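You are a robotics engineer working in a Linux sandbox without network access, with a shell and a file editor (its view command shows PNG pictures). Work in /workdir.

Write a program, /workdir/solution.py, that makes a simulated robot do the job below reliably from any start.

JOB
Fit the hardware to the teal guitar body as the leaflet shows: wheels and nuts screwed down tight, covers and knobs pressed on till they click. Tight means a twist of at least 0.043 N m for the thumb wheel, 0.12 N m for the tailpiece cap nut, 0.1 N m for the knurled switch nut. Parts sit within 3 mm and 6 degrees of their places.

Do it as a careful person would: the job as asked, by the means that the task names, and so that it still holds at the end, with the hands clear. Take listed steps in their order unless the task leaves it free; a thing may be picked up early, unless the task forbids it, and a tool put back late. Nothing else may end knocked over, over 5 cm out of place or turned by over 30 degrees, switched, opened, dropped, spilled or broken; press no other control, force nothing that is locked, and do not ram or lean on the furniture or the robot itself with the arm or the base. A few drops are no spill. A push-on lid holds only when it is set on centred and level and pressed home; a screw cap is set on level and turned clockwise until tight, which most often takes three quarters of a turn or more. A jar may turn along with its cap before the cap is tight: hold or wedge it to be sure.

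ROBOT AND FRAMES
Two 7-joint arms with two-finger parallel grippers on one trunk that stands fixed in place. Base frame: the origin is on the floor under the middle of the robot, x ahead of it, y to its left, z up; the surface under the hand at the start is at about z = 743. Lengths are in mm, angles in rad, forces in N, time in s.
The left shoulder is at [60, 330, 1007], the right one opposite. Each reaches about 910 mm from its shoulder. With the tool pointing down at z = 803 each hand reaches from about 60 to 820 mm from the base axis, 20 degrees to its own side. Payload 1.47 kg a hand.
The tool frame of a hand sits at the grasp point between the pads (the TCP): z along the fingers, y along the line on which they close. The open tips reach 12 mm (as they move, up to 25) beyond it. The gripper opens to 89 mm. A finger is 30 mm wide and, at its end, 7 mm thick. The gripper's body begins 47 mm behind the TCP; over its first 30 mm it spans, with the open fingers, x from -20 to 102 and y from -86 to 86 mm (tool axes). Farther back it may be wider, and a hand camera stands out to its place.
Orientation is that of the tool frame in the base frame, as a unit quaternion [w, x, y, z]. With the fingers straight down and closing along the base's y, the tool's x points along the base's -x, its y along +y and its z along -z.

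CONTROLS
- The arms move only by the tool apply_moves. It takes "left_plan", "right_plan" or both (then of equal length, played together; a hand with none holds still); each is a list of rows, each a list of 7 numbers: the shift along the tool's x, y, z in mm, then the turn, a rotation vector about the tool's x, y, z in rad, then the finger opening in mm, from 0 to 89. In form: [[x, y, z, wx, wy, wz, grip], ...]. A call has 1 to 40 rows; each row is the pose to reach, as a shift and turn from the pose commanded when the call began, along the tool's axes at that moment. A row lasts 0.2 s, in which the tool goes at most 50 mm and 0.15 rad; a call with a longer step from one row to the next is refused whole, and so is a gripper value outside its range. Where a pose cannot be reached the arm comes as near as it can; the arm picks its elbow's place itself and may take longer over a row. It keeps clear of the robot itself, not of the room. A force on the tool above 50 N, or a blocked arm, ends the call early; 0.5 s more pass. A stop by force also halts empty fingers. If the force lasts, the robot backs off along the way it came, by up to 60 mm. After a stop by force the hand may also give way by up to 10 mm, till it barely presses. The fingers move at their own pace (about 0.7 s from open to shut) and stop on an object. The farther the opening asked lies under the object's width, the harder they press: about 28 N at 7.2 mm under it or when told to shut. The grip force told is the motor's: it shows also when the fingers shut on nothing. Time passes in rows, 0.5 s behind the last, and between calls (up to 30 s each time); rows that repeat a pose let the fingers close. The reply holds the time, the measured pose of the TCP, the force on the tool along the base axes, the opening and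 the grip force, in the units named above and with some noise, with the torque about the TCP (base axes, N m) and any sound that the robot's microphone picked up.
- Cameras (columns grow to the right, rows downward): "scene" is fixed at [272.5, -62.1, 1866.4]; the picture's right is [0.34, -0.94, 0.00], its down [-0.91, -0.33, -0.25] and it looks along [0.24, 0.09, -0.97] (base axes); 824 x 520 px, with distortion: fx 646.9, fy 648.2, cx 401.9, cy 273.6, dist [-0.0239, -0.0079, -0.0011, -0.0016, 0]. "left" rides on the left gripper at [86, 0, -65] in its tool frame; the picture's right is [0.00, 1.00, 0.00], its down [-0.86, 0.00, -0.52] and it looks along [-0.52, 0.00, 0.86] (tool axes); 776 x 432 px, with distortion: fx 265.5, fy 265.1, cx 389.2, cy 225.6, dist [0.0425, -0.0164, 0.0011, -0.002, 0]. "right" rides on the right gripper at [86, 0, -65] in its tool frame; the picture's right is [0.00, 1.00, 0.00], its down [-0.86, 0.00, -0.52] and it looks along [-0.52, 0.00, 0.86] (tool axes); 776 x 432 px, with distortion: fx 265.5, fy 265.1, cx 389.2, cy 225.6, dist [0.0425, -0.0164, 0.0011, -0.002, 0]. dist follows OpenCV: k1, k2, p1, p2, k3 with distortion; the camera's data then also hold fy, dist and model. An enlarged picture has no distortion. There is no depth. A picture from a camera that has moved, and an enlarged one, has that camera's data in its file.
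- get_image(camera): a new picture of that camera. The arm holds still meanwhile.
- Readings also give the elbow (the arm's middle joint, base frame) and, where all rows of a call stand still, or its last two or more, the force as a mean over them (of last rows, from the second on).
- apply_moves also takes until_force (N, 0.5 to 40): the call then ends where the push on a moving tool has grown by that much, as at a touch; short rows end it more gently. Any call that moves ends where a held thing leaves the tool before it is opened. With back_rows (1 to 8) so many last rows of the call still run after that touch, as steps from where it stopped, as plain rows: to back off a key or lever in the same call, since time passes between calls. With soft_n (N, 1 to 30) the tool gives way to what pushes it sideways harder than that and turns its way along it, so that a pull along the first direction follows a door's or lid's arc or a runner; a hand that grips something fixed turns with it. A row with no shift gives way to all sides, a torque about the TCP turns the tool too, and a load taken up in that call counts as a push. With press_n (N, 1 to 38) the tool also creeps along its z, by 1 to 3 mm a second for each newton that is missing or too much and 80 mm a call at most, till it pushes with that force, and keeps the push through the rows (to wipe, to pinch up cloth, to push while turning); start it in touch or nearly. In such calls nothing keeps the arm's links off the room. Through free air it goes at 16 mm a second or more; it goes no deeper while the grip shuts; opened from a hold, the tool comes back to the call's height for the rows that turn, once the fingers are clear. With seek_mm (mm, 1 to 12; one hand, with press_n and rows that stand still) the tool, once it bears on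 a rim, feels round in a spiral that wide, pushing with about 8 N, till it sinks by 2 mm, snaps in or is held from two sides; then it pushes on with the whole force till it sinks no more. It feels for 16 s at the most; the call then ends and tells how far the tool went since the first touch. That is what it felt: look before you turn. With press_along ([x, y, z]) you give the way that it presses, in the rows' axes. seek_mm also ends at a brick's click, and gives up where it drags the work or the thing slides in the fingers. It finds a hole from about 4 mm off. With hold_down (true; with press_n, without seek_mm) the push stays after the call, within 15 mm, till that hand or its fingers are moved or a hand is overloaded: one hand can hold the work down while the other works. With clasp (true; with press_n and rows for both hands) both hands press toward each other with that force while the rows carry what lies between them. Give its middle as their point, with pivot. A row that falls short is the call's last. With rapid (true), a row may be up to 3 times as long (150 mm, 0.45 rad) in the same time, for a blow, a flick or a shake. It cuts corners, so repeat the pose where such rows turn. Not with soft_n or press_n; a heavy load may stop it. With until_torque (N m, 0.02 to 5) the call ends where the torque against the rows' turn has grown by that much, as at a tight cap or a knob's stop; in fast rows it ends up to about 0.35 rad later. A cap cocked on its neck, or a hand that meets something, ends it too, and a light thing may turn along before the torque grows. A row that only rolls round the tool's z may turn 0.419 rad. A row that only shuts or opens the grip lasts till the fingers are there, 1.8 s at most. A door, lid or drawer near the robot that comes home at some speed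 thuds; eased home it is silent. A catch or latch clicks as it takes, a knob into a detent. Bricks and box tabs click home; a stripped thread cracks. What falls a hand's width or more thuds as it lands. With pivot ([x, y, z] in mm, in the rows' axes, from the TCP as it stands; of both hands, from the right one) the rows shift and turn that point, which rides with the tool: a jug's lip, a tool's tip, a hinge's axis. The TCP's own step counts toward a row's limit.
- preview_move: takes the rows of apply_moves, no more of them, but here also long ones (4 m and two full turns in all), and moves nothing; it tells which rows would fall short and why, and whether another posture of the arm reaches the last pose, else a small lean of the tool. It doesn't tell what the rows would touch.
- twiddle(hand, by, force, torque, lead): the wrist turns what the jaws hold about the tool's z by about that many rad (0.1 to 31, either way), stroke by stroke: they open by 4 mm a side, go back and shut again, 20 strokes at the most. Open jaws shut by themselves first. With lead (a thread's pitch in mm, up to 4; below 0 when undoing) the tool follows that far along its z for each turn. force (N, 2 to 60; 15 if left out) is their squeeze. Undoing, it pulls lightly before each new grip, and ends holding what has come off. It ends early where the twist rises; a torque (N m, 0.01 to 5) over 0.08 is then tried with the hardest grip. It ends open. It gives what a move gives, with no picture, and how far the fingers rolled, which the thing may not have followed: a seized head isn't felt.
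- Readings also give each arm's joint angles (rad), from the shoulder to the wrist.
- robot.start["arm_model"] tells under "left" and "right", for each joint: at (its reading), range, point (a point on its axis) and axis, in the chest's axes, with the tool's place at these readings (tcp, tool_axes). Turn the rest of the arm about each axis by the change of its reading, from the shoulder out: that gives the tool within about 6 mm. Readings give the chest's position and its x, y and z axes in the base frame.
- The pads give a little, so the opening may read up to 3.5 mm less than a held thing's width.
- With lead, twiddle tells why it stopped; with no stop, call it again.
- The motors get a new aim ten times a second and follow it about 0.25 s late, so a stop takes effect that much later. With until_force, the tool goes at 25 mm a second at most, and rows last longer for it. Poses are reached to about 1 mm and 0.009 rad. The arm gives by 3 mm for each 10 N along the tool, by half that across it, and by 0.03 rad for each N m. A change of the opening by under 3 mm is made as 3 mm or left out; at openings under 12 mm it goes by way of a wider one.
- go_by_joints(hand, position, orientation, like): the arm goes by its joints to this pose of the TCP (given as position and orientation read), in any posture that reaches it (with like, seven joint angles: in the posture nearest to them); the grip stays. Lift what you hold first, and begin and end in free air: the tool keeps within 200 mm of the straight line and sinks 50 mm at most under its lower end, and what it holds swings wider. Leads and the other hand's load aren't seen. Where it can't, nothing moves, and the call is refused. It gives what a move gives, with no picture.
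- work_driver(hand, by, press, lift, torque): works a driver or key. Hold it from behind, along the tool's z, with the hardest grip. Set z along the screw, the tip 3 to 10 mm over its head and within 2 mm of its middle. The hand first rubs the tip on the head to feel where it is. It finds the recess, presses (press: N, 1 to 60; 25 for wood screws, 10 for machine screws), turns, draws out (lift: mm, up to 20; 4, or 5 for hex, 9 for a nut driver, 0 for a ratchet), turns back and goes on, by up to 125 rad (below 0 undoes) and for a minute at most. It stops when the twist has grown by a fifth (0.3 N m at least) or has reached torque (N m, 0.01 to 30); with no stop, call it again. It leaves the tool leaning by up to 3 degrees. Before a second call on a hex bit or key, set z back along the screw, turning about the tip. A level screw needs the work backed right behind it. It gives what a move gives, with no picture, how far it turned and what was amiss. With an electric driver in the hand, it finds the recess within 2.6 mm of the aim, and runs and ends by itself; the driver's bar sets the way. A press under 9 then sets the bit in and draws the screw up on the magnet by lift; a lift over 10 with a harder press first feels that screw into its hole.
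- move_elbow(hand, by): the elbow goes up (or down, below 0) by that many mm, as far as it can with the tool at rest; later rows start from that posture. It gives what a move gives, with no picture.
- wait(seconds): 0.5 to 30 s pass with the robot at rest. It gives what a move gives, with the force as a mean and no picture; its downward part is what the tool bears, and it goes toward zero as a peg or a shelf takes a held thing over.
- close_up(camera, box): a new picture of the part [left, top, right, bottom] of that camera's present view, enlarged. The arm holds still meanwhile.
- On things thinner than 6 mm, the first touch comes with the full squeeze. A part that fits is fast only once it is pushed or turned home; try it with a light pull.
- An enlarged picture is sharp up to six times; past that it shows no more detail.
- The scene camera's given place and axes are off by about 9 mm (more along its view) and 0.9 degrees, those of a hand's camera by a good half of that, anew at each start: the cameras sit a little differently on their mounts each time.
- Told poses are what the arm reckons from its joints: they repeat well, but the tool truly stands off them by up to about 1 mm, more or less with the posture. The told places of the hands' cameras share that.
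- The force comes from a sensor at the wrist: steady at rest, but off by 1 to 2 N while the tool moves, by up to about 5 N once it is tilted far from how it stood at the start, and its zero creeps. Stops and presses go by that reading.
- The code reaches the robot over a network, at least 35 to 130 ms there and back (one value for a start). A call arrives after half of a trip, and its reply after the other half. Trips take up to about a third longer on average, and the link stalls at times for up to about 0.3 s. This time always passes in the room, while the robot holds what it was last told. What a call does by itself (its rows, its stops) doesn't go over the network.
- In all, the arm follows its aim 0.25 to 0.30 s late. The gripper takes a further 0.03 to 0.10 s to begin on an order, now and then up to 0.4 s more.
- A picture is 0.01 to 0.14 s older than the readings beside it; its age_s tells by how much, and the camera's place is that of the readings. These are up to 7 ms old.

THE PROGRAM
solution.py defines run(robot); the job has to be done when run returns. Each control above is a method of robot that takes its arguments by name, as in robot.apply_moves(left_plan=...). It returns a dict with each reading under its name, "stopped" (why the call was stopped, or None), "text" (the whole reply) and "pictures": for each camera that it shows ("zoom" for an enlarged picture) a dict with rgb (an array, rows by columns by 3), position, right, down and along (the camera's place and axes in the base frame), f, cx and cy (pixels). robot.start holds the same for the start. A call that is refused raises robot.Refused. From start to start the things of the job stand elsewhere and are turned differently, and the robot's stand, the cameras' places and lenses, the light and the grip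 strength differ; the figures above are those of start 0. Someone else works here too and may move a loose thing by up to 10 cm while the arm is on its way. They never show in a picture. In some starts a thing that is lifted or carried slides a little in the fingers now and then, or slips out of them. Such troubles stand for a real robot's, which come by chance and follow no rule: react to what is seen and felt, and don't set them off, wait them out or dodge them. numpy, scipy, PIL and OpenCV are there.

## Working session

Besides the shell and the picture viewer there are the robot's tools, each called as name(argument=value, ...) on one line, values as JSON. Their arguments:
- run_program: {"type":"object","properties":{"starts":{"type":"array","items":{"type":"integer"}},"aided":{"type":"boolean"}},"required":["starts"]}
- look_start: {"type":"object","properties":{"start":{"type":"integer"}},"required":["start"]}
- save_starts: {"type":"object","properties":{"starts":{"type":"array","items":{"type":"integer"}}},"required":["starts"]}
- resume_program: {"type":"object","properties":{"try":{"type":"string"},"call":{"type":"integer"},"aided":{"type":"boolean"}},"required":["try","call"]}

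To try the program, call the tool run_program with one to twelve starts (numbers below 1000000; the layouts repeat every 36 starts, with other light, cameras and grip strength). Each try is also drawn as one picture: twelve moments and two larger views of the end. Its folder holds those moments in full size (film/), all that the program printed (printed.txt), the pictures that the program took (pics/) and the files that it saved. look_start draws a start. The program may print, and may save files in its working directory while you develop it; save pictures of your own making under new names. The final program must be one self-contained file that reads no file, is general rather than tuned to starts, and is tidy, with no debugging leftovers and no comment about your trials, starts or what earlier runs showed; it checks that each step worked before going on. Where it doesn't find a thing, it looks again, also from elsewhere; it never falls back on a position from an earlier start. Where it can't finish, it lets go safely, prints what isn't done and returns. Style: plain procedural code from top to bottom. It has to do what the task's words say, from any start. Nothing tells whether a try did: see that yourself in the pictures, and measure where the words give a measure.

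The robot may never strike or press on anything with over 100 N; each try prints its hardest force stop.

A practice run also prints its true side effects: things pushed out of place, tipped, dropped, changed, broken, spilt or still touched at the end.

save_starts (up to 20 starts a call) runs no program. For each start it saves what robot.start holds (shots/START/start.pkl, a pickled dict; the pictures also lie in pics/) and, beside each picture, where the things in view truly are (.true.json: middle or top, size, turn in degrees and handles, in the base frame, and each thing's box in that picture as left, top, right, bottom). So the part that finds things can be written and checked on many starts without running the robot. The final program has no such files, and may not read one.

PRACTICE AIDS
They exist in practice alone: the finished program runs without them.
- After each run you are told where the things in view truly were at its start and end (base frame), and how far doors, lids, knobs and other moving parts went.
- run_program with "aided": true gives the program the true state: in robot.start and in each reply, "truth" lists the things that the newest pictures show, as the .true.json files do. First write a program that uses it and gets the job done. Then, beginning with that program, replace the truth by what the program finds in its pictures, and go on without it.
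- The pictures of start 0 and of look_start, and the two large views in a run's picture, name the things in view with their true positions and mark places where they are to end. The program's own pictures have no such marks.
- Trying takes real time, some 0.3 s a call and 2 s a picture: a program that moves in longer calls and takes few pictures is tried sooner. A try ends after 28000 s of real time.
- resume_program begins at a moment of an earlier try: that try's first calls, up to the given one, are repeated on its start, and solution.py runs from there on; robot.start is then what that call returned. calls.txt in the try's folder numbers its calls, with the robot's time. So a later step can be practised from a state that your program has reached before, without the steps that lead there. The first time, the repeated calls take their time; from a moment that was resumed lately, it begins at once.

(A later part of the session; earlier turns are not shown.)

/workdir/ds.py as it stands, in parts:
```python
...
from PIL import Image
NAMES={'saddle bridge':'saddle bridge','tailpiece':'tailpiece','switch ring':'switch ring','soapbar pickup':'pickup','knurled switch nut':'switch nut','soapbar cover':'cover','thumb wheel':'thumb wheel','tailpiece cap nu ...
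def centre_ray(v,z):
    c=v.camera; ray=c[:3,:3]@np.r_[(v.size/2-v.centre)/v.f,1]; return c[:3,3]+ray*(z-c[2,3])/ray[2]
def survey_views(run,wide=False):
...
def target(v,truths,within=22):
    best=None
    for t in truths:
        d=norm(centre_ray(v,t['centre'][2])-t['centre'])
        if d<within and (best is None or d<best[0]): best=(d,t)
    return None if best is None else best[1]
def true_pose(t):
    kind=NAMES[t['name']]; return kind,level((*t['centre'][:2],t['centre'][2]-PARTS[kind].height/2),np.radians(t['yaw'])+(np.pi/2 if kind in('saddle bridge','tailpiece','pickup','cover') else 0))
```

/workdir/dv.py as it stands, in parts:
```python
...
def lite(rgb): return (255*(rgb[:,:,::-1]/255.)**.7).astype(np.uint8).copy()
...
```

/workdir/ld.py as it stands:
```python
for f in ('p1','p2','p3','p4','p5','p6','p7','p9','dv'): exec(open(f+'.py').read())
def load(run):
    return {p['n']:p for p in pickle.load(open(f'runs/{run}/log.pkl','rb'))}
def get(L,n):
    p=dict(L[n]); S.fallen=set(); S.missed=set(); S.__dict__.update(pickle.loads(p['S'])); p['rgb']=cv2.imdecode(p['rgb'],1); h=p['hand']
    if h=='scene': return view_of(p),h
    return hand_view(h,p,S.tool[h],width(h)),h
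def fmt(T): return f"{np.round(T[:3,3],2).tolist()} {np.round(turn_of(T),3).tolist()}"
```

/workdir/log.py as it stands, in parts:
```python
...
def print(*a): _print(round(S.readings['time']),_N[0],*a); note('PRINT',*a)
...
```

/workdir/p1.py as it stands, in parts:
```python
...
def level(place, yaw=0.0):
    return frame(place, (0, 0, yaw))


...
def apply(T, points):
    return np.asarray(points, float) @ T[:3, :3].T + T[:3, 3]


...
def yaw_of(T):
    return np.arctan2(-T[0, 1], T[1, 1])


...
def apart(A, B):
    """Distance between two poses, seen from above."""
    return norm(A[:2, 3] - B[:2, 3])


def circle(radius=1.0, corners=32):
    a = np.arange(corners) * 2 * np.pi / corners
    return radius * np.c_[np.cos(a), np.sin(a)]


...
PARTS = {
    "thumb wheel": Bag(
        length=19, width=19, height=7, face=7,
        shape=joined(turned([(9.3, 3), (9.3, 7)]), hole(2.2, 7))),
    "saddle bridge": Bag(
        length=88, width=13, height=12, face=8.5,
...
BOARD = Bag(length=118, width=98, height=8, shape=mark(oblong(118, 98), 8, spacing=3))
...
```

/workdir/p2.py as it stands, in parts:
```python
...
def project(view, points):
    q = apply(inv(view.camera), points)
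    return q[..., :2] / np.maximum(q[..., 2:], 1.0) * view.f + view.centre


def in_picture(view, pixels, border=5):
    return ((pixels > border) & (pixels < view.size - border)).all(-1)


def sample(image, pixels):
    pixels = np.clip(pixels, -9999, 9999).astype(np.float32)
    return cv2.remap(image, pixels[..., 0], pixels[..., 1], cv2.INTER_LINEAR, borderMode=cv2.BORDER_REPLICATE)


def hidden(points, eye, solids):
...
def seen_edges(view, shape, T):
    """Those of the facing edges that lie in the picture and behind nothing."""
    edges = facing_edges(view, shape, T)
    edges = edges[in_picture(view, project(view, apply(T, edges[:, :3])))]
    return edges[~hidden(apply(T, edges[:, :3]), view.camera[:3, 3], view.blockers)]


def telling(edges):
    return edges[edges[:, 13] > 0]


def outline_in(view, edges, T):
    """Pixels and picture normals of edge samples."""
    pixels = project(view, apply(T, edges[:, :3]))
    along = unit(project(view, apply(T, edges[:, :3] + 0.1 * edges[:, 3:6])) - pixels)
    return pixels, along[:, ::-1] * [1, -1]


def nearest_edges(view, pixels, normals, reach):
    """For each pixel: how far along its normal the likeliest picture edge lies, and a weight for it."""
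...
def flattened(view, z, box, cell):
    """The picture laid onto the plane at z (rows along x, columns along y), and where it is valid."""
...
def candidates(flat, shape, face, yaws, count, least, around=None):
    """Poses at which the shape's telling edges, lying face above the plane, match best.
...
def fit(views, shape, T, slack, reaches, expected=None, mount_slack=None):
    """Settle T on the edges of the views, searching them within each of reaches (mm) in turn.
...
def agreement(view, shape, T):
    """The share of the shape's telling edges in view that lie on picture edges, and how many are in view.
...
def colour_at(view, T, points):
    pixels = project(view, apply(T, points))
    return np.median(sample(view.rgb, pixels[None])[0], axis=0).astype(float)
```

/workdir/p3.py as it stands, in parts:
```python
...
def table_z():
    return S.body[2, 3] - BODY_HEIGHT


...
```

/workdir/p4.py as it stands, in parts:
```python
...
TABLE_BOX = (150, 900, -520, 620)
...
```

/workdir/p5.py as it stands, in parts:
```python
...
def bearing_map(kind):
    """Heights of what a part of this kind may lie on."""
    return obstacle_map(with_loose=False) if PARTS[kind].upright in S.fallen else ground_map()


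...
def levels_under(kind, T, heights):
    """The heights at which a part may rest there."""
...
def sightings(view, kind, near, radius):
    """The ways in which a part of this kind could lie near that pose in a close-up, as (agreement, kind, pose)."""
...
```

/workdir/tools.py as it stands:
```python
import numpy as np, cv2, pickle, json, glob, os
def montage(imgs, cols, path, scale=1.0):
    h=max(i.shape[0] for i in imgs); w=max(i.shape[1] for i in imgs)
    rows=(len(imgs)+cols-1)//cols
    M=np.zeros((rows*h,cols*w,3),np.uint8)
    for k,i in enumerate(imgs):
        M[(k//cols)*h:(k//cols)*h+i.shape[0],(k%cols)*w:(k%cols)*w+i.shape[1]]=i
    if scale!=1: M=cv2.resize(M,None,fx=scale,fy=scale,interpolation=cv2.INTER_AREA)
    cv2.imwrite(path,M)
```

View /workdir/tmp/a.png

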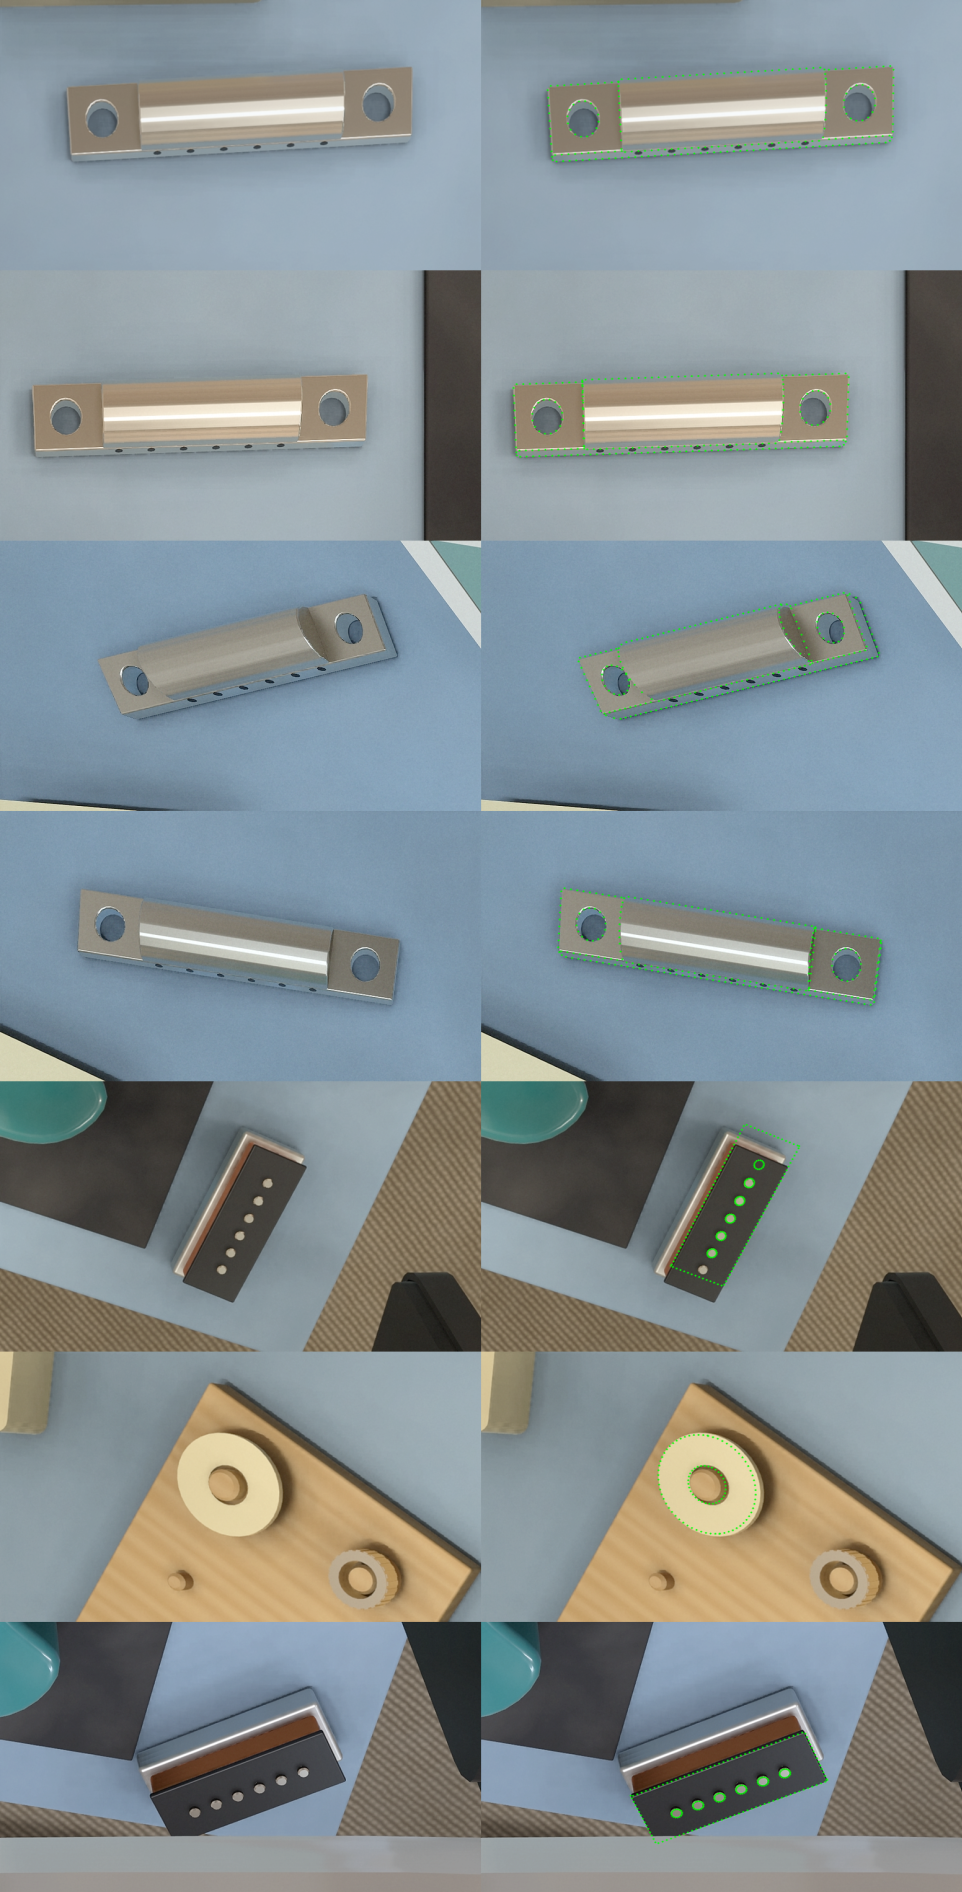

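```bash
cd /workdir && cat dv.py | head -40; cat > t25.py <<'E'
exec(open('ld.py').read()); exec(open('ds.py').read())
def drawmet(v,shape,T,k=2):
    e=telling(seen_edges(v,shape,T)); px,nm=outline_in(v,e,T); tol=max(1.0,0.25*v.f/norm(v.camera[:3,3]-T[:3,3])); off,w=nearest_edges(v,px,nm,1.5*tol+1)
    im=cv2.resize(lite(v.rgb),None,fx=k,fy=k,interpolation=cv2.INTER_CUBIC)
    for p,o,ww in zip(px,off,w): cv2.circle(im,tuple(((p+.5)*k-.5).round().astype(int)),2,(0,0,255) if abs(o)>=tol else (0,255,0) if ww>.6 else (255,0,255),-1)
    lo=(px.min(0)*k-30).astype(int).clip(0); return cv2.copyMakeBorder(im,0,600,0,1400,0)[lo[1]:lo[1]+420,lo[0]:lo[0]+1300]
if __name__=='__main__':
  ims=[]
  for a in sys.argv[1:]:
    run,f=a.split(':')
    for name,v,tr in survey_views(run):
        if name.startswith(f+'_'):
            t=target(v,tr); kind,T=true_pose(t); near=level((*centre_ray(v,t['centre'][2])[:2],T[2,3]),yaw_of(T))
            F=sightings(v,kind,near,16); print(a,t['centre'],apart(near,T),table_z(),levels_under(kind,near,bearing_map(kind)),[(round(o[0],2),fmt(o[2])) for o in F])
            o=max(F,key=lambda o:o[0])
            if kind=='tailpiece': ims.append(drawmet(v,PARTS[kind].shape,o[2]))
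  cv2.imwrite('tmp/a.png',np.vstack(ims))
E
python3 t25.py 030_start17:162 027_start8:062 027_start8:082 027_start0:026 027_start0:097
```

```text
import pickle, time, sys
from tools import montage
def lite(rgb): return (255*(rgb[:,:,::-1]/255.)**.7).astype(np.uint8).copy()
def draw(v,m,T,img=None,col=(0,255,0)):
    img=lite(v.rgb) if img is None else img
    for u in project(v,apply(T,seen_edges(v,m,T)[:,:3])): cv2.circle(img,(int(u[0]*8),int(u[1]*8)),7,col,-1,cv2.LINE_AA,3)
    return img
def tool_of(r,h):
    w,x,y,z=r[h+'_orientation']; return frame(r[h+'_position'],Rotation.from_quat([x,y,z,w]).as_rotvec())
030_start17:162 [629.0, 268.0, 746.0] 6.896115974426403 739.7764856914532 [739.7764892578125] [(0.54, '[629.13, 268.51, 739.48] [0.001, -0.0, 1.556]')]
027_start8:062 [756.0, 163.0, 746.0] 10.183408057025261 739.1971293921885 [739.1971435546875] [(0.48, '[753.63, 162.42, 738.96] [-0.002, 0.002, 1.978]')]
027_start8:082 [756.0, 163.0, 746.0] 3.2756938875114634 739.1971293921885 [739.1971435546875] [(0.49, '[754.01, 162.72, 738.51] [-0.001, 0.001, 1.979]'), (0.25, '[759.48, 149.6, 739.07] [0.0, 0.0, 1.987]')]
027_start0:026 [354.0, -321.0, 751.0] 1.2896328296386566 740.6497614949449 [748.6497802734375] [(0.51, '[356.31, -317.97, 748.3] [0.001, -0.001, -0.076]'), (0.62, '[366.74, -318.12, 748.46] [0.028, -0.034, -0.059]')]
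027_start0:097 [543.0, 283.0, 756.0] 2.660122572684986 740.6497614949449 [740.6497802734375] [(0.29, '[535.96, 293.79, 740.7] [0.0, 0.0, 0.0]')]
```

View /workdir/tmp/a.png

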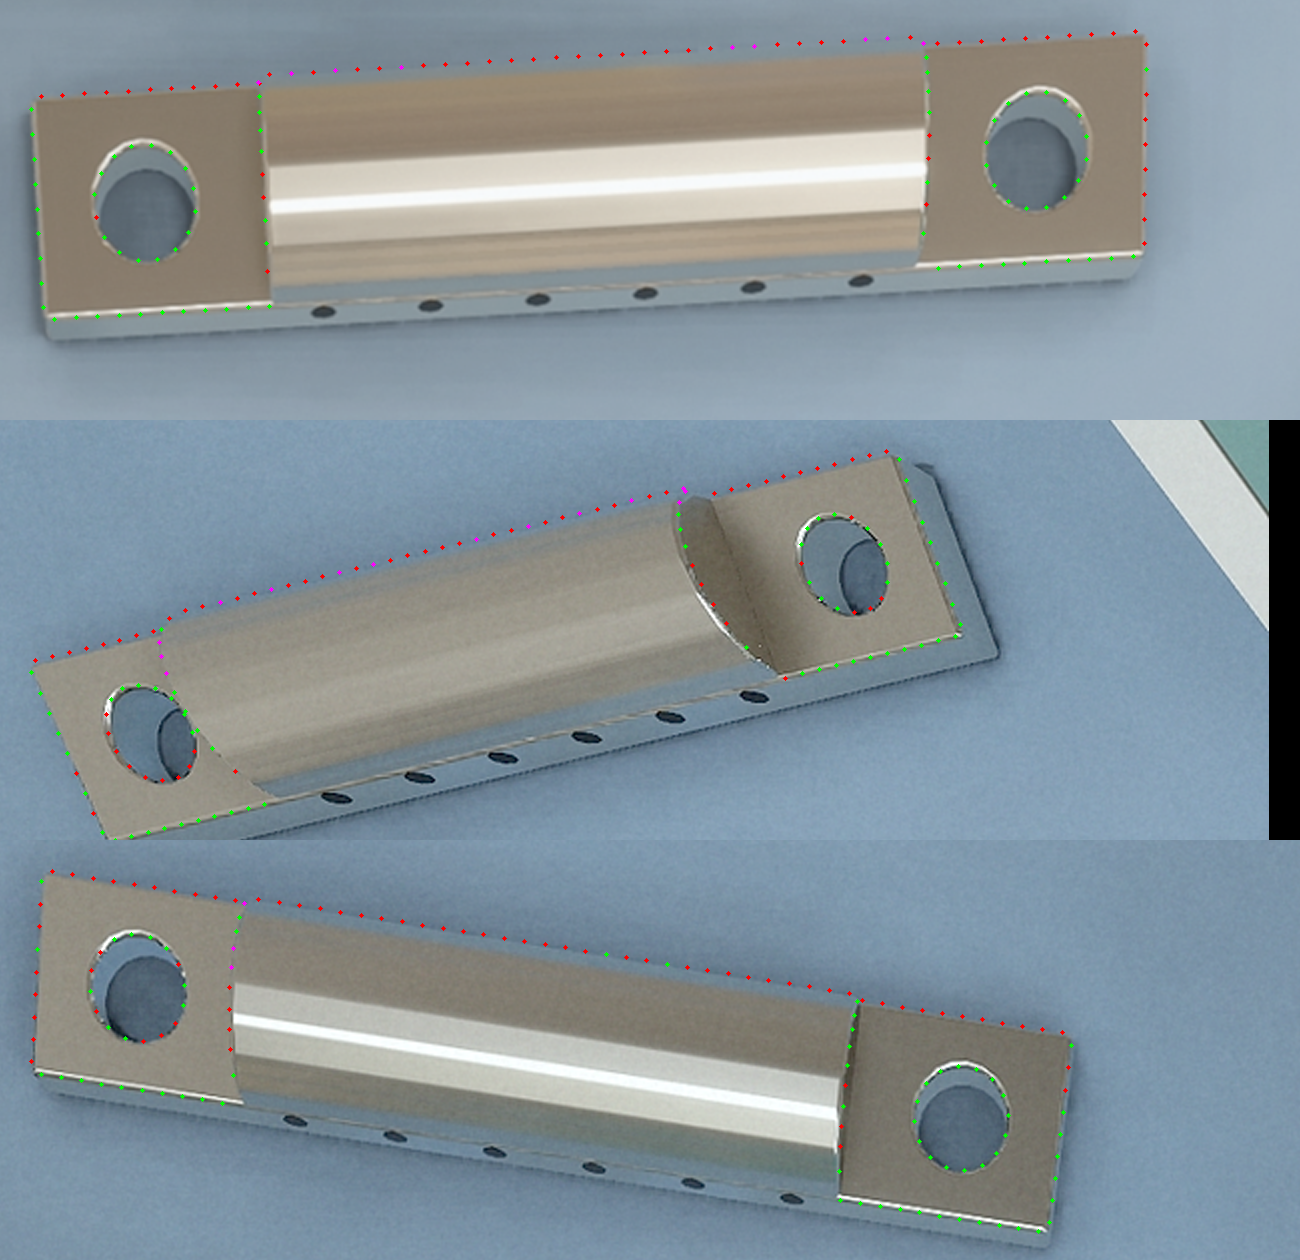

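```bash
cd /workdir && cat > t26.py <<'E'
exec(open('ld.py').read()); exec(open('ds.py').read())
from multiprocessing import Pool
import glob
def one(run):
    out=[]
    for name,v,tr in survey_views(run,True):
        ring=[t for t in tr if t['name']=='switch ring']
        if not ring: continue
        flat=flattened(v,table_z(),TABLE_BOX,2)
        for s,T in candidates(flat,BOARD.shape,BOARD.height,np.arange(0,np.pi,0.04),3,0.4):
            T=fit([v],BOARD.shape,T,(5,5,0.3,0.001,0.001,0.05),(3,2,1.5)); a,n=agreement(v,BOARD.shape,T)
            r,g,b=colour_at(v,T,np.c_[np.array([(x,y) for x in np.linspace(-52,52,8) for y in np.linspace(-42,42,7)]),np.full(56,8)])
            out.append((norm(T[:2,3]-ring[0]['centre'][:2])<50,run,name,round(s,2),round(a,2),n,round((r-b)/(r+b+20),2),(r,g,b),apply(inv(T),ring[0]['centre']).round()[:2].tolist()))
    return out
R=sum(Pool(2).map(one,[r.split('/')[1] for r in sorted(glob.glob('runs/027_*')+glob.glob('runs/030_*'))]),[])
for ok in (True,False):
    X=np.array([r[3:7] for r in R if r[0]==ok]); print(ok,len(X)); print(np.percentile(X,[0,5,25,50,75,95,100],axis=0).round(2))
for r in R:
    if (not r[0] and r[3]>.5) or (r[0] and (r[4]<.6 or r[6]<.2)): print(r)
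E
export OMP_NUM_THREADS=1 OPENBLAS_NUM_THREADS=1; time python3 t26.py | cut -c1-200 | tail -60
```

```text
(np.False_, '030_start14', '228_right.json', 0.63, 0.21, 110, np.float64(-0.11), (np.float64(141.5), np.float64(166.0), np.float64(177.5)), [-1.0, 637.0])
(np.False_, '030_start14', '228_right.json', 0.62, 0.33, 144, np.float64(-0.12), (np.float64(100.0), np.float64(119.0), np.float64(130.0)), [154.0, 633.0])
(np.False_, '030_start14', '252_right.json', 0.66, 0.56, 144, np.float64(-0.12), (np.float64(137.0), np.float64(161.5), np.float64(175.5)), [-159.0, -636.0])
(np.False_, '030_start14', '252_right.json', 0.61, 0.62, 144, np.float64(0.03), (np.float64(53.0), np.float64(53.0), np.float64(49.5)), [122.0, 535.0])
(np.False_, '030_start14', '252_right.json', 0.59, 0.38, 144, np.float64(-0.1), (np.float64(131.5), np.float64(153.5), np.float64(164.5)), [-110.0, 636.0])
(np.False_, '030_start14', '283_right.json', 0.83, 0.57, 144, np.float64(0.31), (np.float64(200.0), np.float64(161.5), np.float64(101.0)), [-40.0, -34.0])
(np.False_, '030_start14', '283_right.json', 0.6, 0.41, 104, np.float64(-0.11), (np.float64(136.0), np.float64(161.0), np.float64(172.5)), [158.0, 28.0])
(np.False_, '030_start14', '283_right.json', 0.54, 0.19, 144, np.float64(-0.31), (np.float64(62.5), np.float64(140.0), np.float64(128.0)), [-29.0, -400.0])
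(np.False_, '030_start15', '023_right.json', 0.74, 0.56, 144, np.float64(-0.16), (np.float64(101.5), np.float64(126.0), np.float64(145.0)), [-188.0, -625.0])
(np.False_, '030_start15', '023_right.json', 0.69, 0.32, 144, np.float64(-0.17), (np.float64(83.5), np.float64(105.5), np.float64(120.5)), [-37.0, -624.0])
(np.False_, '030_start15', '023_right.json', 0.62, 0.32, 138, np.float64(-0.17), (np.float64(110.0), np.float64(136.0), np.float64(157.5)), [-36.0, 626.0])
(np.False_, '030_start15', '046_right.json', 0.76, 0.66, 144, np.float64(-0.17), (np.float64(108.5), np.float64(135.5), np.float64(157.5)), [-181.0, -626.0])
(np.False_, '030_start15', '046_right.json', 0.69, 0.36, 144, np.float64(-0.16), (np.float64(91.5), np.float64(111.0), np.float64(129.5)), [-35.0, -624.0])
(np.False_, '030_start15', '046_right.json', 0.59, 0.37, 144, np.float64(-0.17), (np.float64(88.0), np.float64(110.0), np.float64(127.5)), [-71.0, 622.0])
(np.False_, '030_start15', '073_right.json', 0.52, 0.49, 144, np.float64(0.24), (np.float64(156.0), np.float64(128.0), np.float64(91.0)), [35.0, 57.0])
(np.False_, '030_start15', '131_left.json', 0.64, 0.5, 144, np.float64(-0.13), (np.float64(135.0), np.float64(158.0), np.float64(176.5)), [-87.0, -641.0])
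(np.False_, '030_start15', '131_left.json', 0.6, 0.35, 104, np.float64(-0.02), (np.float64(130.0), np.float64(145.5), np.float64(134.5)), [189.0, 342.0])
(np.False_, '030_start15', '156_left.json', 0.58, 0.73, 111, np.float64(-0.04), (np.float64(106.5), np.float64(127.5), np.float64(115.5)), [291.0, -251.0])
(np.False_, '030_start15', '156_left.json', 0.57, 0.5, 144, np.float64(-0.02), (np.float64(128.5), np.float64(161.5), np.float64(134.0)), [466.0, -67.0])
(np.False_, '030_start15', '176_left.json', 0.64, 0.4, 134, np.float64(0.04), (np.float64(137.5), np.float64(148.5), np.float64(127.0)), [464.0, -45.0])
(np.False_, '030_start15', '176_left.json', 0.6, 0.24, 128, np.float64(-0.13), (np.float64(119.5), np.float64(141.5), np.float64(157.0)), [43.0, 78.0])
(np.False_, '030_start16', '024_right.json', 0.66, 0.38, 144, np.float64(-0.07), (np.float64(142.0), np.float64(159.0), np.float64(166.0)), [124.0, 619.0])
(np.False_, '030_start16', '024_right.json', 0.66, 0.4, 144, np.float64(-0.07), (np.float64(144.0), np.float64(160.5), np.float64(167.0)), [112.0, 618.0])
(np.False_, '030_start16', '024_right.json', 0.56, 0.24, 144, np.float64(-0.06), (np.float64(134.5), np.float64(148.0), np.float64(153.5)), [2.0, -616.0])
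(np.False_, '030_start16', '054_right.json', 0.7, 0.35, 138, np.float64(-0.08), (np.float64(157.0), np.float64(176.0), np.float64(184.5)), [150.0, 611.0])
(np.False_, '030_start16', '054_right.json', 0.61, 0.62, 144, np.float64(0.08), (np.float64(56.5), np.float64(53.0), np.float64(47.0)), [130.0, 515.0])
(np.False_, '030_start16', '054_right.json', 0.59, 0.56, 114, np.float64(0.34), (np.float64(235.5), np.float64(183.5), np.float64(110.5)), [41.0, 33.0])
(np.False_, '030_start16', '074_right.json', 0.54, 0.49, 144, np.float64(0.3), (np.float64(215.0), np.float64(168.5), np.float64(110.0)), [41.0, -28.0])
(np.False_, '030_start16', '074_right.json', 0.51, 0.51, 144, np.float64(0.29), (np.float64(212.0), np.float64(168.0), np.float64(111.5)), [38.0, 52.0])
(np.False_, '030_start16', '123_left.json', 0.54, 0.59, 144, np.float64(0.34), (np.float64(220.5), np.float64(166.5), np.float64(104.5)), [39.0, -47.0])
(np.False_, '030_start16', '123_left.json', 0.52, 0.34, 130, np.float64(0.03), (np.float64(152.5), np.float64(167.0), np.float64(143.0)), [130.0, 381.0])
(np.False_, '030_start16', '152_left.json', 0.62, 0.46, 144, np.float64(-0.04), (np.float64(134.0), np.float64(181.5), np.float64(147.0)), [463.0, -43.0])
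(np.False_, '030_start16', '152_left.json', 0.61, 0.63, 102, np.float64(-0.06), (np.float64(153.5), np.float64(169.5), np.float64(175.5)), [36.0, -145.0])
(np.True_, '030_start16', '170_left.json', 0.64, 0.56, 144, np.float64(0.29), (np.float64(247.0), np.float64(193.5), np.float64(132.0)), [33.0, -26.0])
(np.False_, '030_start16', '170_left.json', 0.51, 0.38, 134, np.float64(0.07), (np.float64(218.0), np.float64(212.5), np.float64(187.5)), [18.0, 426.0])
(np.False_, '030_start17', '024_right.json', 0.61, 0.72, 144, np.float64(0.19), (np.float64(80.0), np.float64(65.0), np.float64(51.5)), [321.0, 71.0])
(np.False_, '030_start17', '024_right.json', 0.55, 0.12, 144, np.float64(-0.09), (np.float64(120.5), np.float64(135.5), np.float64(146.0)), [-49.0, -624.0])
(np.False_, '030_start17', '024_right.json', 0.53, 0.45, 144, np.float64(-0.09), (np.float64(108.5), np.float64(119.5), np.float64(132.0)), [211.0, 617.0])
(np.False_, '030_start17', '051_right.json', 0.65, 0.45, 104, np.float64(0.01), (np.float64(136.0), np.float64(148.5), np.float64(132.0)), [548.0, 166.0])
(np.False_, '030_start17', '051_right.json', 0.61, 0.7, 104, np.float64(0.29), (np.float64(185.0), np.float64(148.0), np.float64(98.0)), [-38.0, -47.0])
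(np.False_, '030_start17', '051_right.json', 0.58, 0.33, 144, np.float64(-0.09), (np.float64(131.0), np.float64(148.0), np.float64(160.5)), [89.0, -54.0])
(np.False_, '030_start17', '125_left.json', 0.61, 0.42, 103, np.float64(-0.11), (np.float64(104.5), np.float64(137.0), np.float64(132.5)), [83.0, 545.0])
(np.False_, '030_start17', '125_left.json', 0.58, 0.37, 144, np.float64(-0.04), (np.float64(131.5), np.float64(154.5), np.float64(143.0)), [75.0, 450.0])
(np.False_, '030_start17', '148_left.json', 0.51, 0.49, 144, np.float64(0.03), (np.float64(133.0), np.float64(147.0), np.float64(123.5)), [441.0, -88.0])
(np.True_, '030_start17', '148_left.json', 0.5, 0.53, 144, np.float64(0.27), (np.float64(192.0), np.float64(153.0), np.float64(106.0)), [32.0, -27.0])
(np.True_, '030_start17', '161_left.json', 0.53, 0.55, 144, np.float64(0.26), (np.float64(184.5), np.float64(148.0), np.float64(104.5)), [32.0, -28.0])
(np.False_, '030_start18', '025_right.json', 0.7, 0.43, 144, np.float64(-0.1), (np.float64(122.5), np.float64(143.0), np.float64(152.0)), [-71.0, -624.0])
(np.False_, '030_start18', '025_right.json', 0.65, 0.4, 144, np.float64(-0.1), (np.float64(148.0), np.float64(172.0), np.float64(182.5)), [73.0, -624.0])
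(np.False_, '030_start18', '025_right.json', 0.62, 0.52, 144, np.float64(-0.1), (np.float64(125.5), np.float64(146.0), np.float64(154.0)), [75.0, 628.0])
(np.False_, '030_start18', '044_right.json', 0.68, 0.59, 144, np.float64(-0.1), (np.float64(129.5), np.float64(150.5), np.float64(159.5)), [-61.0, -626.0])
(np.False_, '030_start18', '044_right.json', 0.67, 0.43, 144, np.float64(-0.09), (np.float64(125.0), np.float64(143.0), np.float64(151.0)), [-75.0, 625.0])
(np.False_, '030_start18', '044_right.json', 0.61, 0.72, 108, np.float64(0.34), (np.float64(187.0), np.float64(145.5), np.float64(87.0)), [38.0, 34.0])
(np.False_, '030_start18', '069_right.json', 0.53, 0.38, 136, np.float64(0.12), (np.float64(17.0), np.float64(15.0), np.float64(11.0)), [245.0, -81.0])
(np.False_, '030_start18', '069_right.json', 0.52, 0.48, 144, np.float64(0.3), (np.float64(210.0), np.float64(164.0), np.float64(107.5)), [35.0, 60.0])
(np.False_, '030_start18', '119_left.json', 0.58, 0.29, 104, np.float64(0.06), (np.float64(149.0), np.float64(148.0), np.float64(132.0)), [141.0, 370.0])
(np.False_, '030_start18', '119_left.json', 0.56, 0.4, 144, np.float64(0.01), (np.float64(157.5), np.float64(170.5), np.float64(153.0)), [3.0, -457.0])
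(np.False_, '030_start18', '147_left.json', 0.55, 0.59, 144, np.float64(0.33), (np.float64(206.5), np.float64(157.0), np.float64(100.0)), [33.0, -48.0])
(np.False_, '030_start18', '147_left.json', 0.55, 0.51, 144, np.float64(0.14), (np.float64(113.0), np.float64(104.0), np.float64(83.0)), [-322.0, 225.0])
(np.False_, '030_start18', '168_left.json', 0.56, 0.49, 144, np.float64(-0.07), (np.float64(140.5), np.float64(155.0), np.float64(163.0)), [41.0, -142.0])
(np.False_, '030_start18', '168_left.json', 0.51, 0.08, 119, np.float64(0.22), (np.float64(130.0), np.float64(107.0), np.float64(79.0)), [465.0, -215.0])
real	0m28.733s
user	0m54.789s
sys	0m0.876s
```

```bash
cd /workdir && ls shots shots/0 shots/0/pics; python3 -c "
import json,glob
f=glob.glob('shots/0/pics/*scene*.true.json')[0]; d=json.load(open(f)); 
for t in (d if isinstance(d,list) else d.get('things',d)): print(t)" | cut -c1-220
cat > t27.py <<'E'
exec(open('ld.py').read()); exec(open('ds.py').read())
ims=[]
for run in [r.split('/')[1] for r in sorted(glob.glob('runs/027_*')+glob.glob('runs/030_*'))]:
    best=None
    for name,v,tr in survey_views(run,True):
        ring=[t for t in tr if t['name']=='switch ring']; nut=[t for t in tr if t['name']=='knurled switch nut']
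        if not ring: continue
        c=(np.array(ring[0]['centre'])+nut[0]['centre'])/2; d=norm(v.camera[:3,3]-c); u=project(v,c)
        if in_picture(v,u,70) and not hidden(c[None],v.camera[:3,3],v.blockers)[0] and (best is None or d<best[0]): best=(d,v,c)
    d,v,c=best; f=flattened(v,table_z()+8,(c[0]-130,c[0]+130,c[1]-130,c[1]+130),1); im=lite(sample(v.rgb,f.pixels))[:260,:260].copy(); cv2.putText(im,run,(3,14),0,.5,(0,0,0),1); ims.append(im)
cv2.imwrite('tmp/a.png',np.vstack([np.hstack(ims[i:i+6]) for i in range(0,18,6)]))
E
python3 t27.py
```

```text
shots:
0
1
10
11
12
13
14
15
16
17
18
19
2
3
4
5
6
7
8
9

shots/0:
pics
start.pkl

shots/0/pics:
000_left.json
000_left.png
000_left.true.json
000_right.json
000_right.png
000_right.true.json
000_scene.json
000_scene.png
000_scene.true.json
{'name': 'saddle bridge', 'centre': [675.0, 356.0, 746.0], 'size': [13.0, 88.0, 12.0], 'yaw': -106.0, 'tilt': 0, 'foot_top_z': [740.0, 752.0], 'box': [242, 132, 278, 171]}
{'name': 'tailpiece', 'centre': [629.0, 266.0, 746.0], 'size': [18.0, 102.0, 12.0], 'yaw': -143.0, 'tilt': 0, 'foot_top_z': [740.0, 752.0], 'box': [267, 177, 323, 201]}
{'name': 'switch ring', 'centre': [543.0, 283.0, 756.0], 'size': [33.0, 33.0, 2.0], 'yaw': -97.0, 'tilt': 0, 'foot_top_z': [755.0, 757.0], 'box': [259, 216, 277, 234]}
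{'name': 'soapbar pickup', 'centre': [354.0, -321.0, 751.0], 'size': [35.0, 85.0, 22.0], 'yaw': -94.0, 'tilt': 0, 'foot_top_z': [740.0, 762.0], 'box': [536, 433, 569, 470]}
{'name': 'soapbar pickup', 'centre': [491.0, -335.0, 751.0], 'size': [35.0, 85.0, 22.0], 'yaw': -102.0, 'tilt': 0, 'foot_top_z': [740.0, 762.0], 'box': [581, 343, 604, 372]}
{'name': 'knurled switch nut', 'centre': [537.0, 233.0, 756.0], 'size': [20.0, 20.0, 6.0], 'yaw': -97.0, 'tilt': 0, 'foot_top_z': [753.0, 759.0], 'box': [286, 231, 297, 243]}
{'name': 'soapbar cover', 'centre': [556.0, 380.0, 747.0], 'size': [35.0, 86.0, 14.0], 'yaw': -77.0, 'tilt': 0, 'foot_top_z': [740.0, 754.0], 'box': [208, 179, 236, 226]}
{'name': 'thumb wheel', 'centre': [697.0, 200.0, 743.0], 'size': [19.0, 19.0, 7.0], 'yaw': 56.0, 'tilt': 0, 'foot_top_z': [740.0, 747.0], 'box': [336, 163, 346, 172]}
{'name': 'tailpiece cap nut', 'centre': [391.0, 240.0, 747.0], 'size': [17.0, 17.0, 15.0], 'yaw': 170.0, 'tilt': 0, 'foot_top_z': [740.0, 755.0], 'box': [252, 305, 263, 316]}
{'name': 'soapbar cover', 'centre': [678.0, -356.0, 747.0], 'size': [35.0, 86.0, 14.0], 'yaw': -79.0, 'tilt': 0, 'foot_top_z': [740.0, 754.0], 'box': [612, 250, 636, 299]}
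{'name': 'thumb wheel', 'centre': [297.0, -65.0, 743.0], 'size': [19.0, 19.0, 7.0], 'yaw': -63.0, 'tilt': 0, 'foot_top_z': [740.0, 747.0], 'box': [396, 417, 407, 428]}
{'name': 'tailpiece cap nut', 'centre': [759.0, 183.0, 747.0], 'size': [17.0, 17.0, 15.0], 'yaw': 177.0, 'tilt': 0, 'foot_top_z': [740.0, 755.0], 'box': [356, 136, 366, 147]}
{'name': 'gold knob', 'centre': [434.0, 370.0, 747.0], 'size': [25.0, 25.0, 14.0], 'yaw': 65.0, 'tilt': 0, 'foot_top_z': [740.0, 754.0], 'box': [192, 257, 208, 273]}
{'name': 'black knob', 'centre': [383.0, 291.0, 747.0], 'size': [25.0, 25.0, 14.0], 'yaw': -74.0, 'tilt': 0, 'foot_top_z': [740.0, 754.0], 'box': [222, 298, 237, 313]}
{'name': 'gold knob', 'centre': [333.0, 271.0, 747.0], 'size': [25.0, 25.0, 14.0], 'yaw': -149.0, 'tilt': 0, 'foot_top_z': [740.0, 754.0], 'box': [220, 328, 237, 343]}
{'name': 'black knob', 'centre': [322.0, 335.0, 747.0], 'size': [25.0, 25.0, 14.0], 'yaw': 23.0, 'tilt': 0, 'foot_top_z': [740.0, 754.0], 'box': [184, 322, 201, 337]}
```

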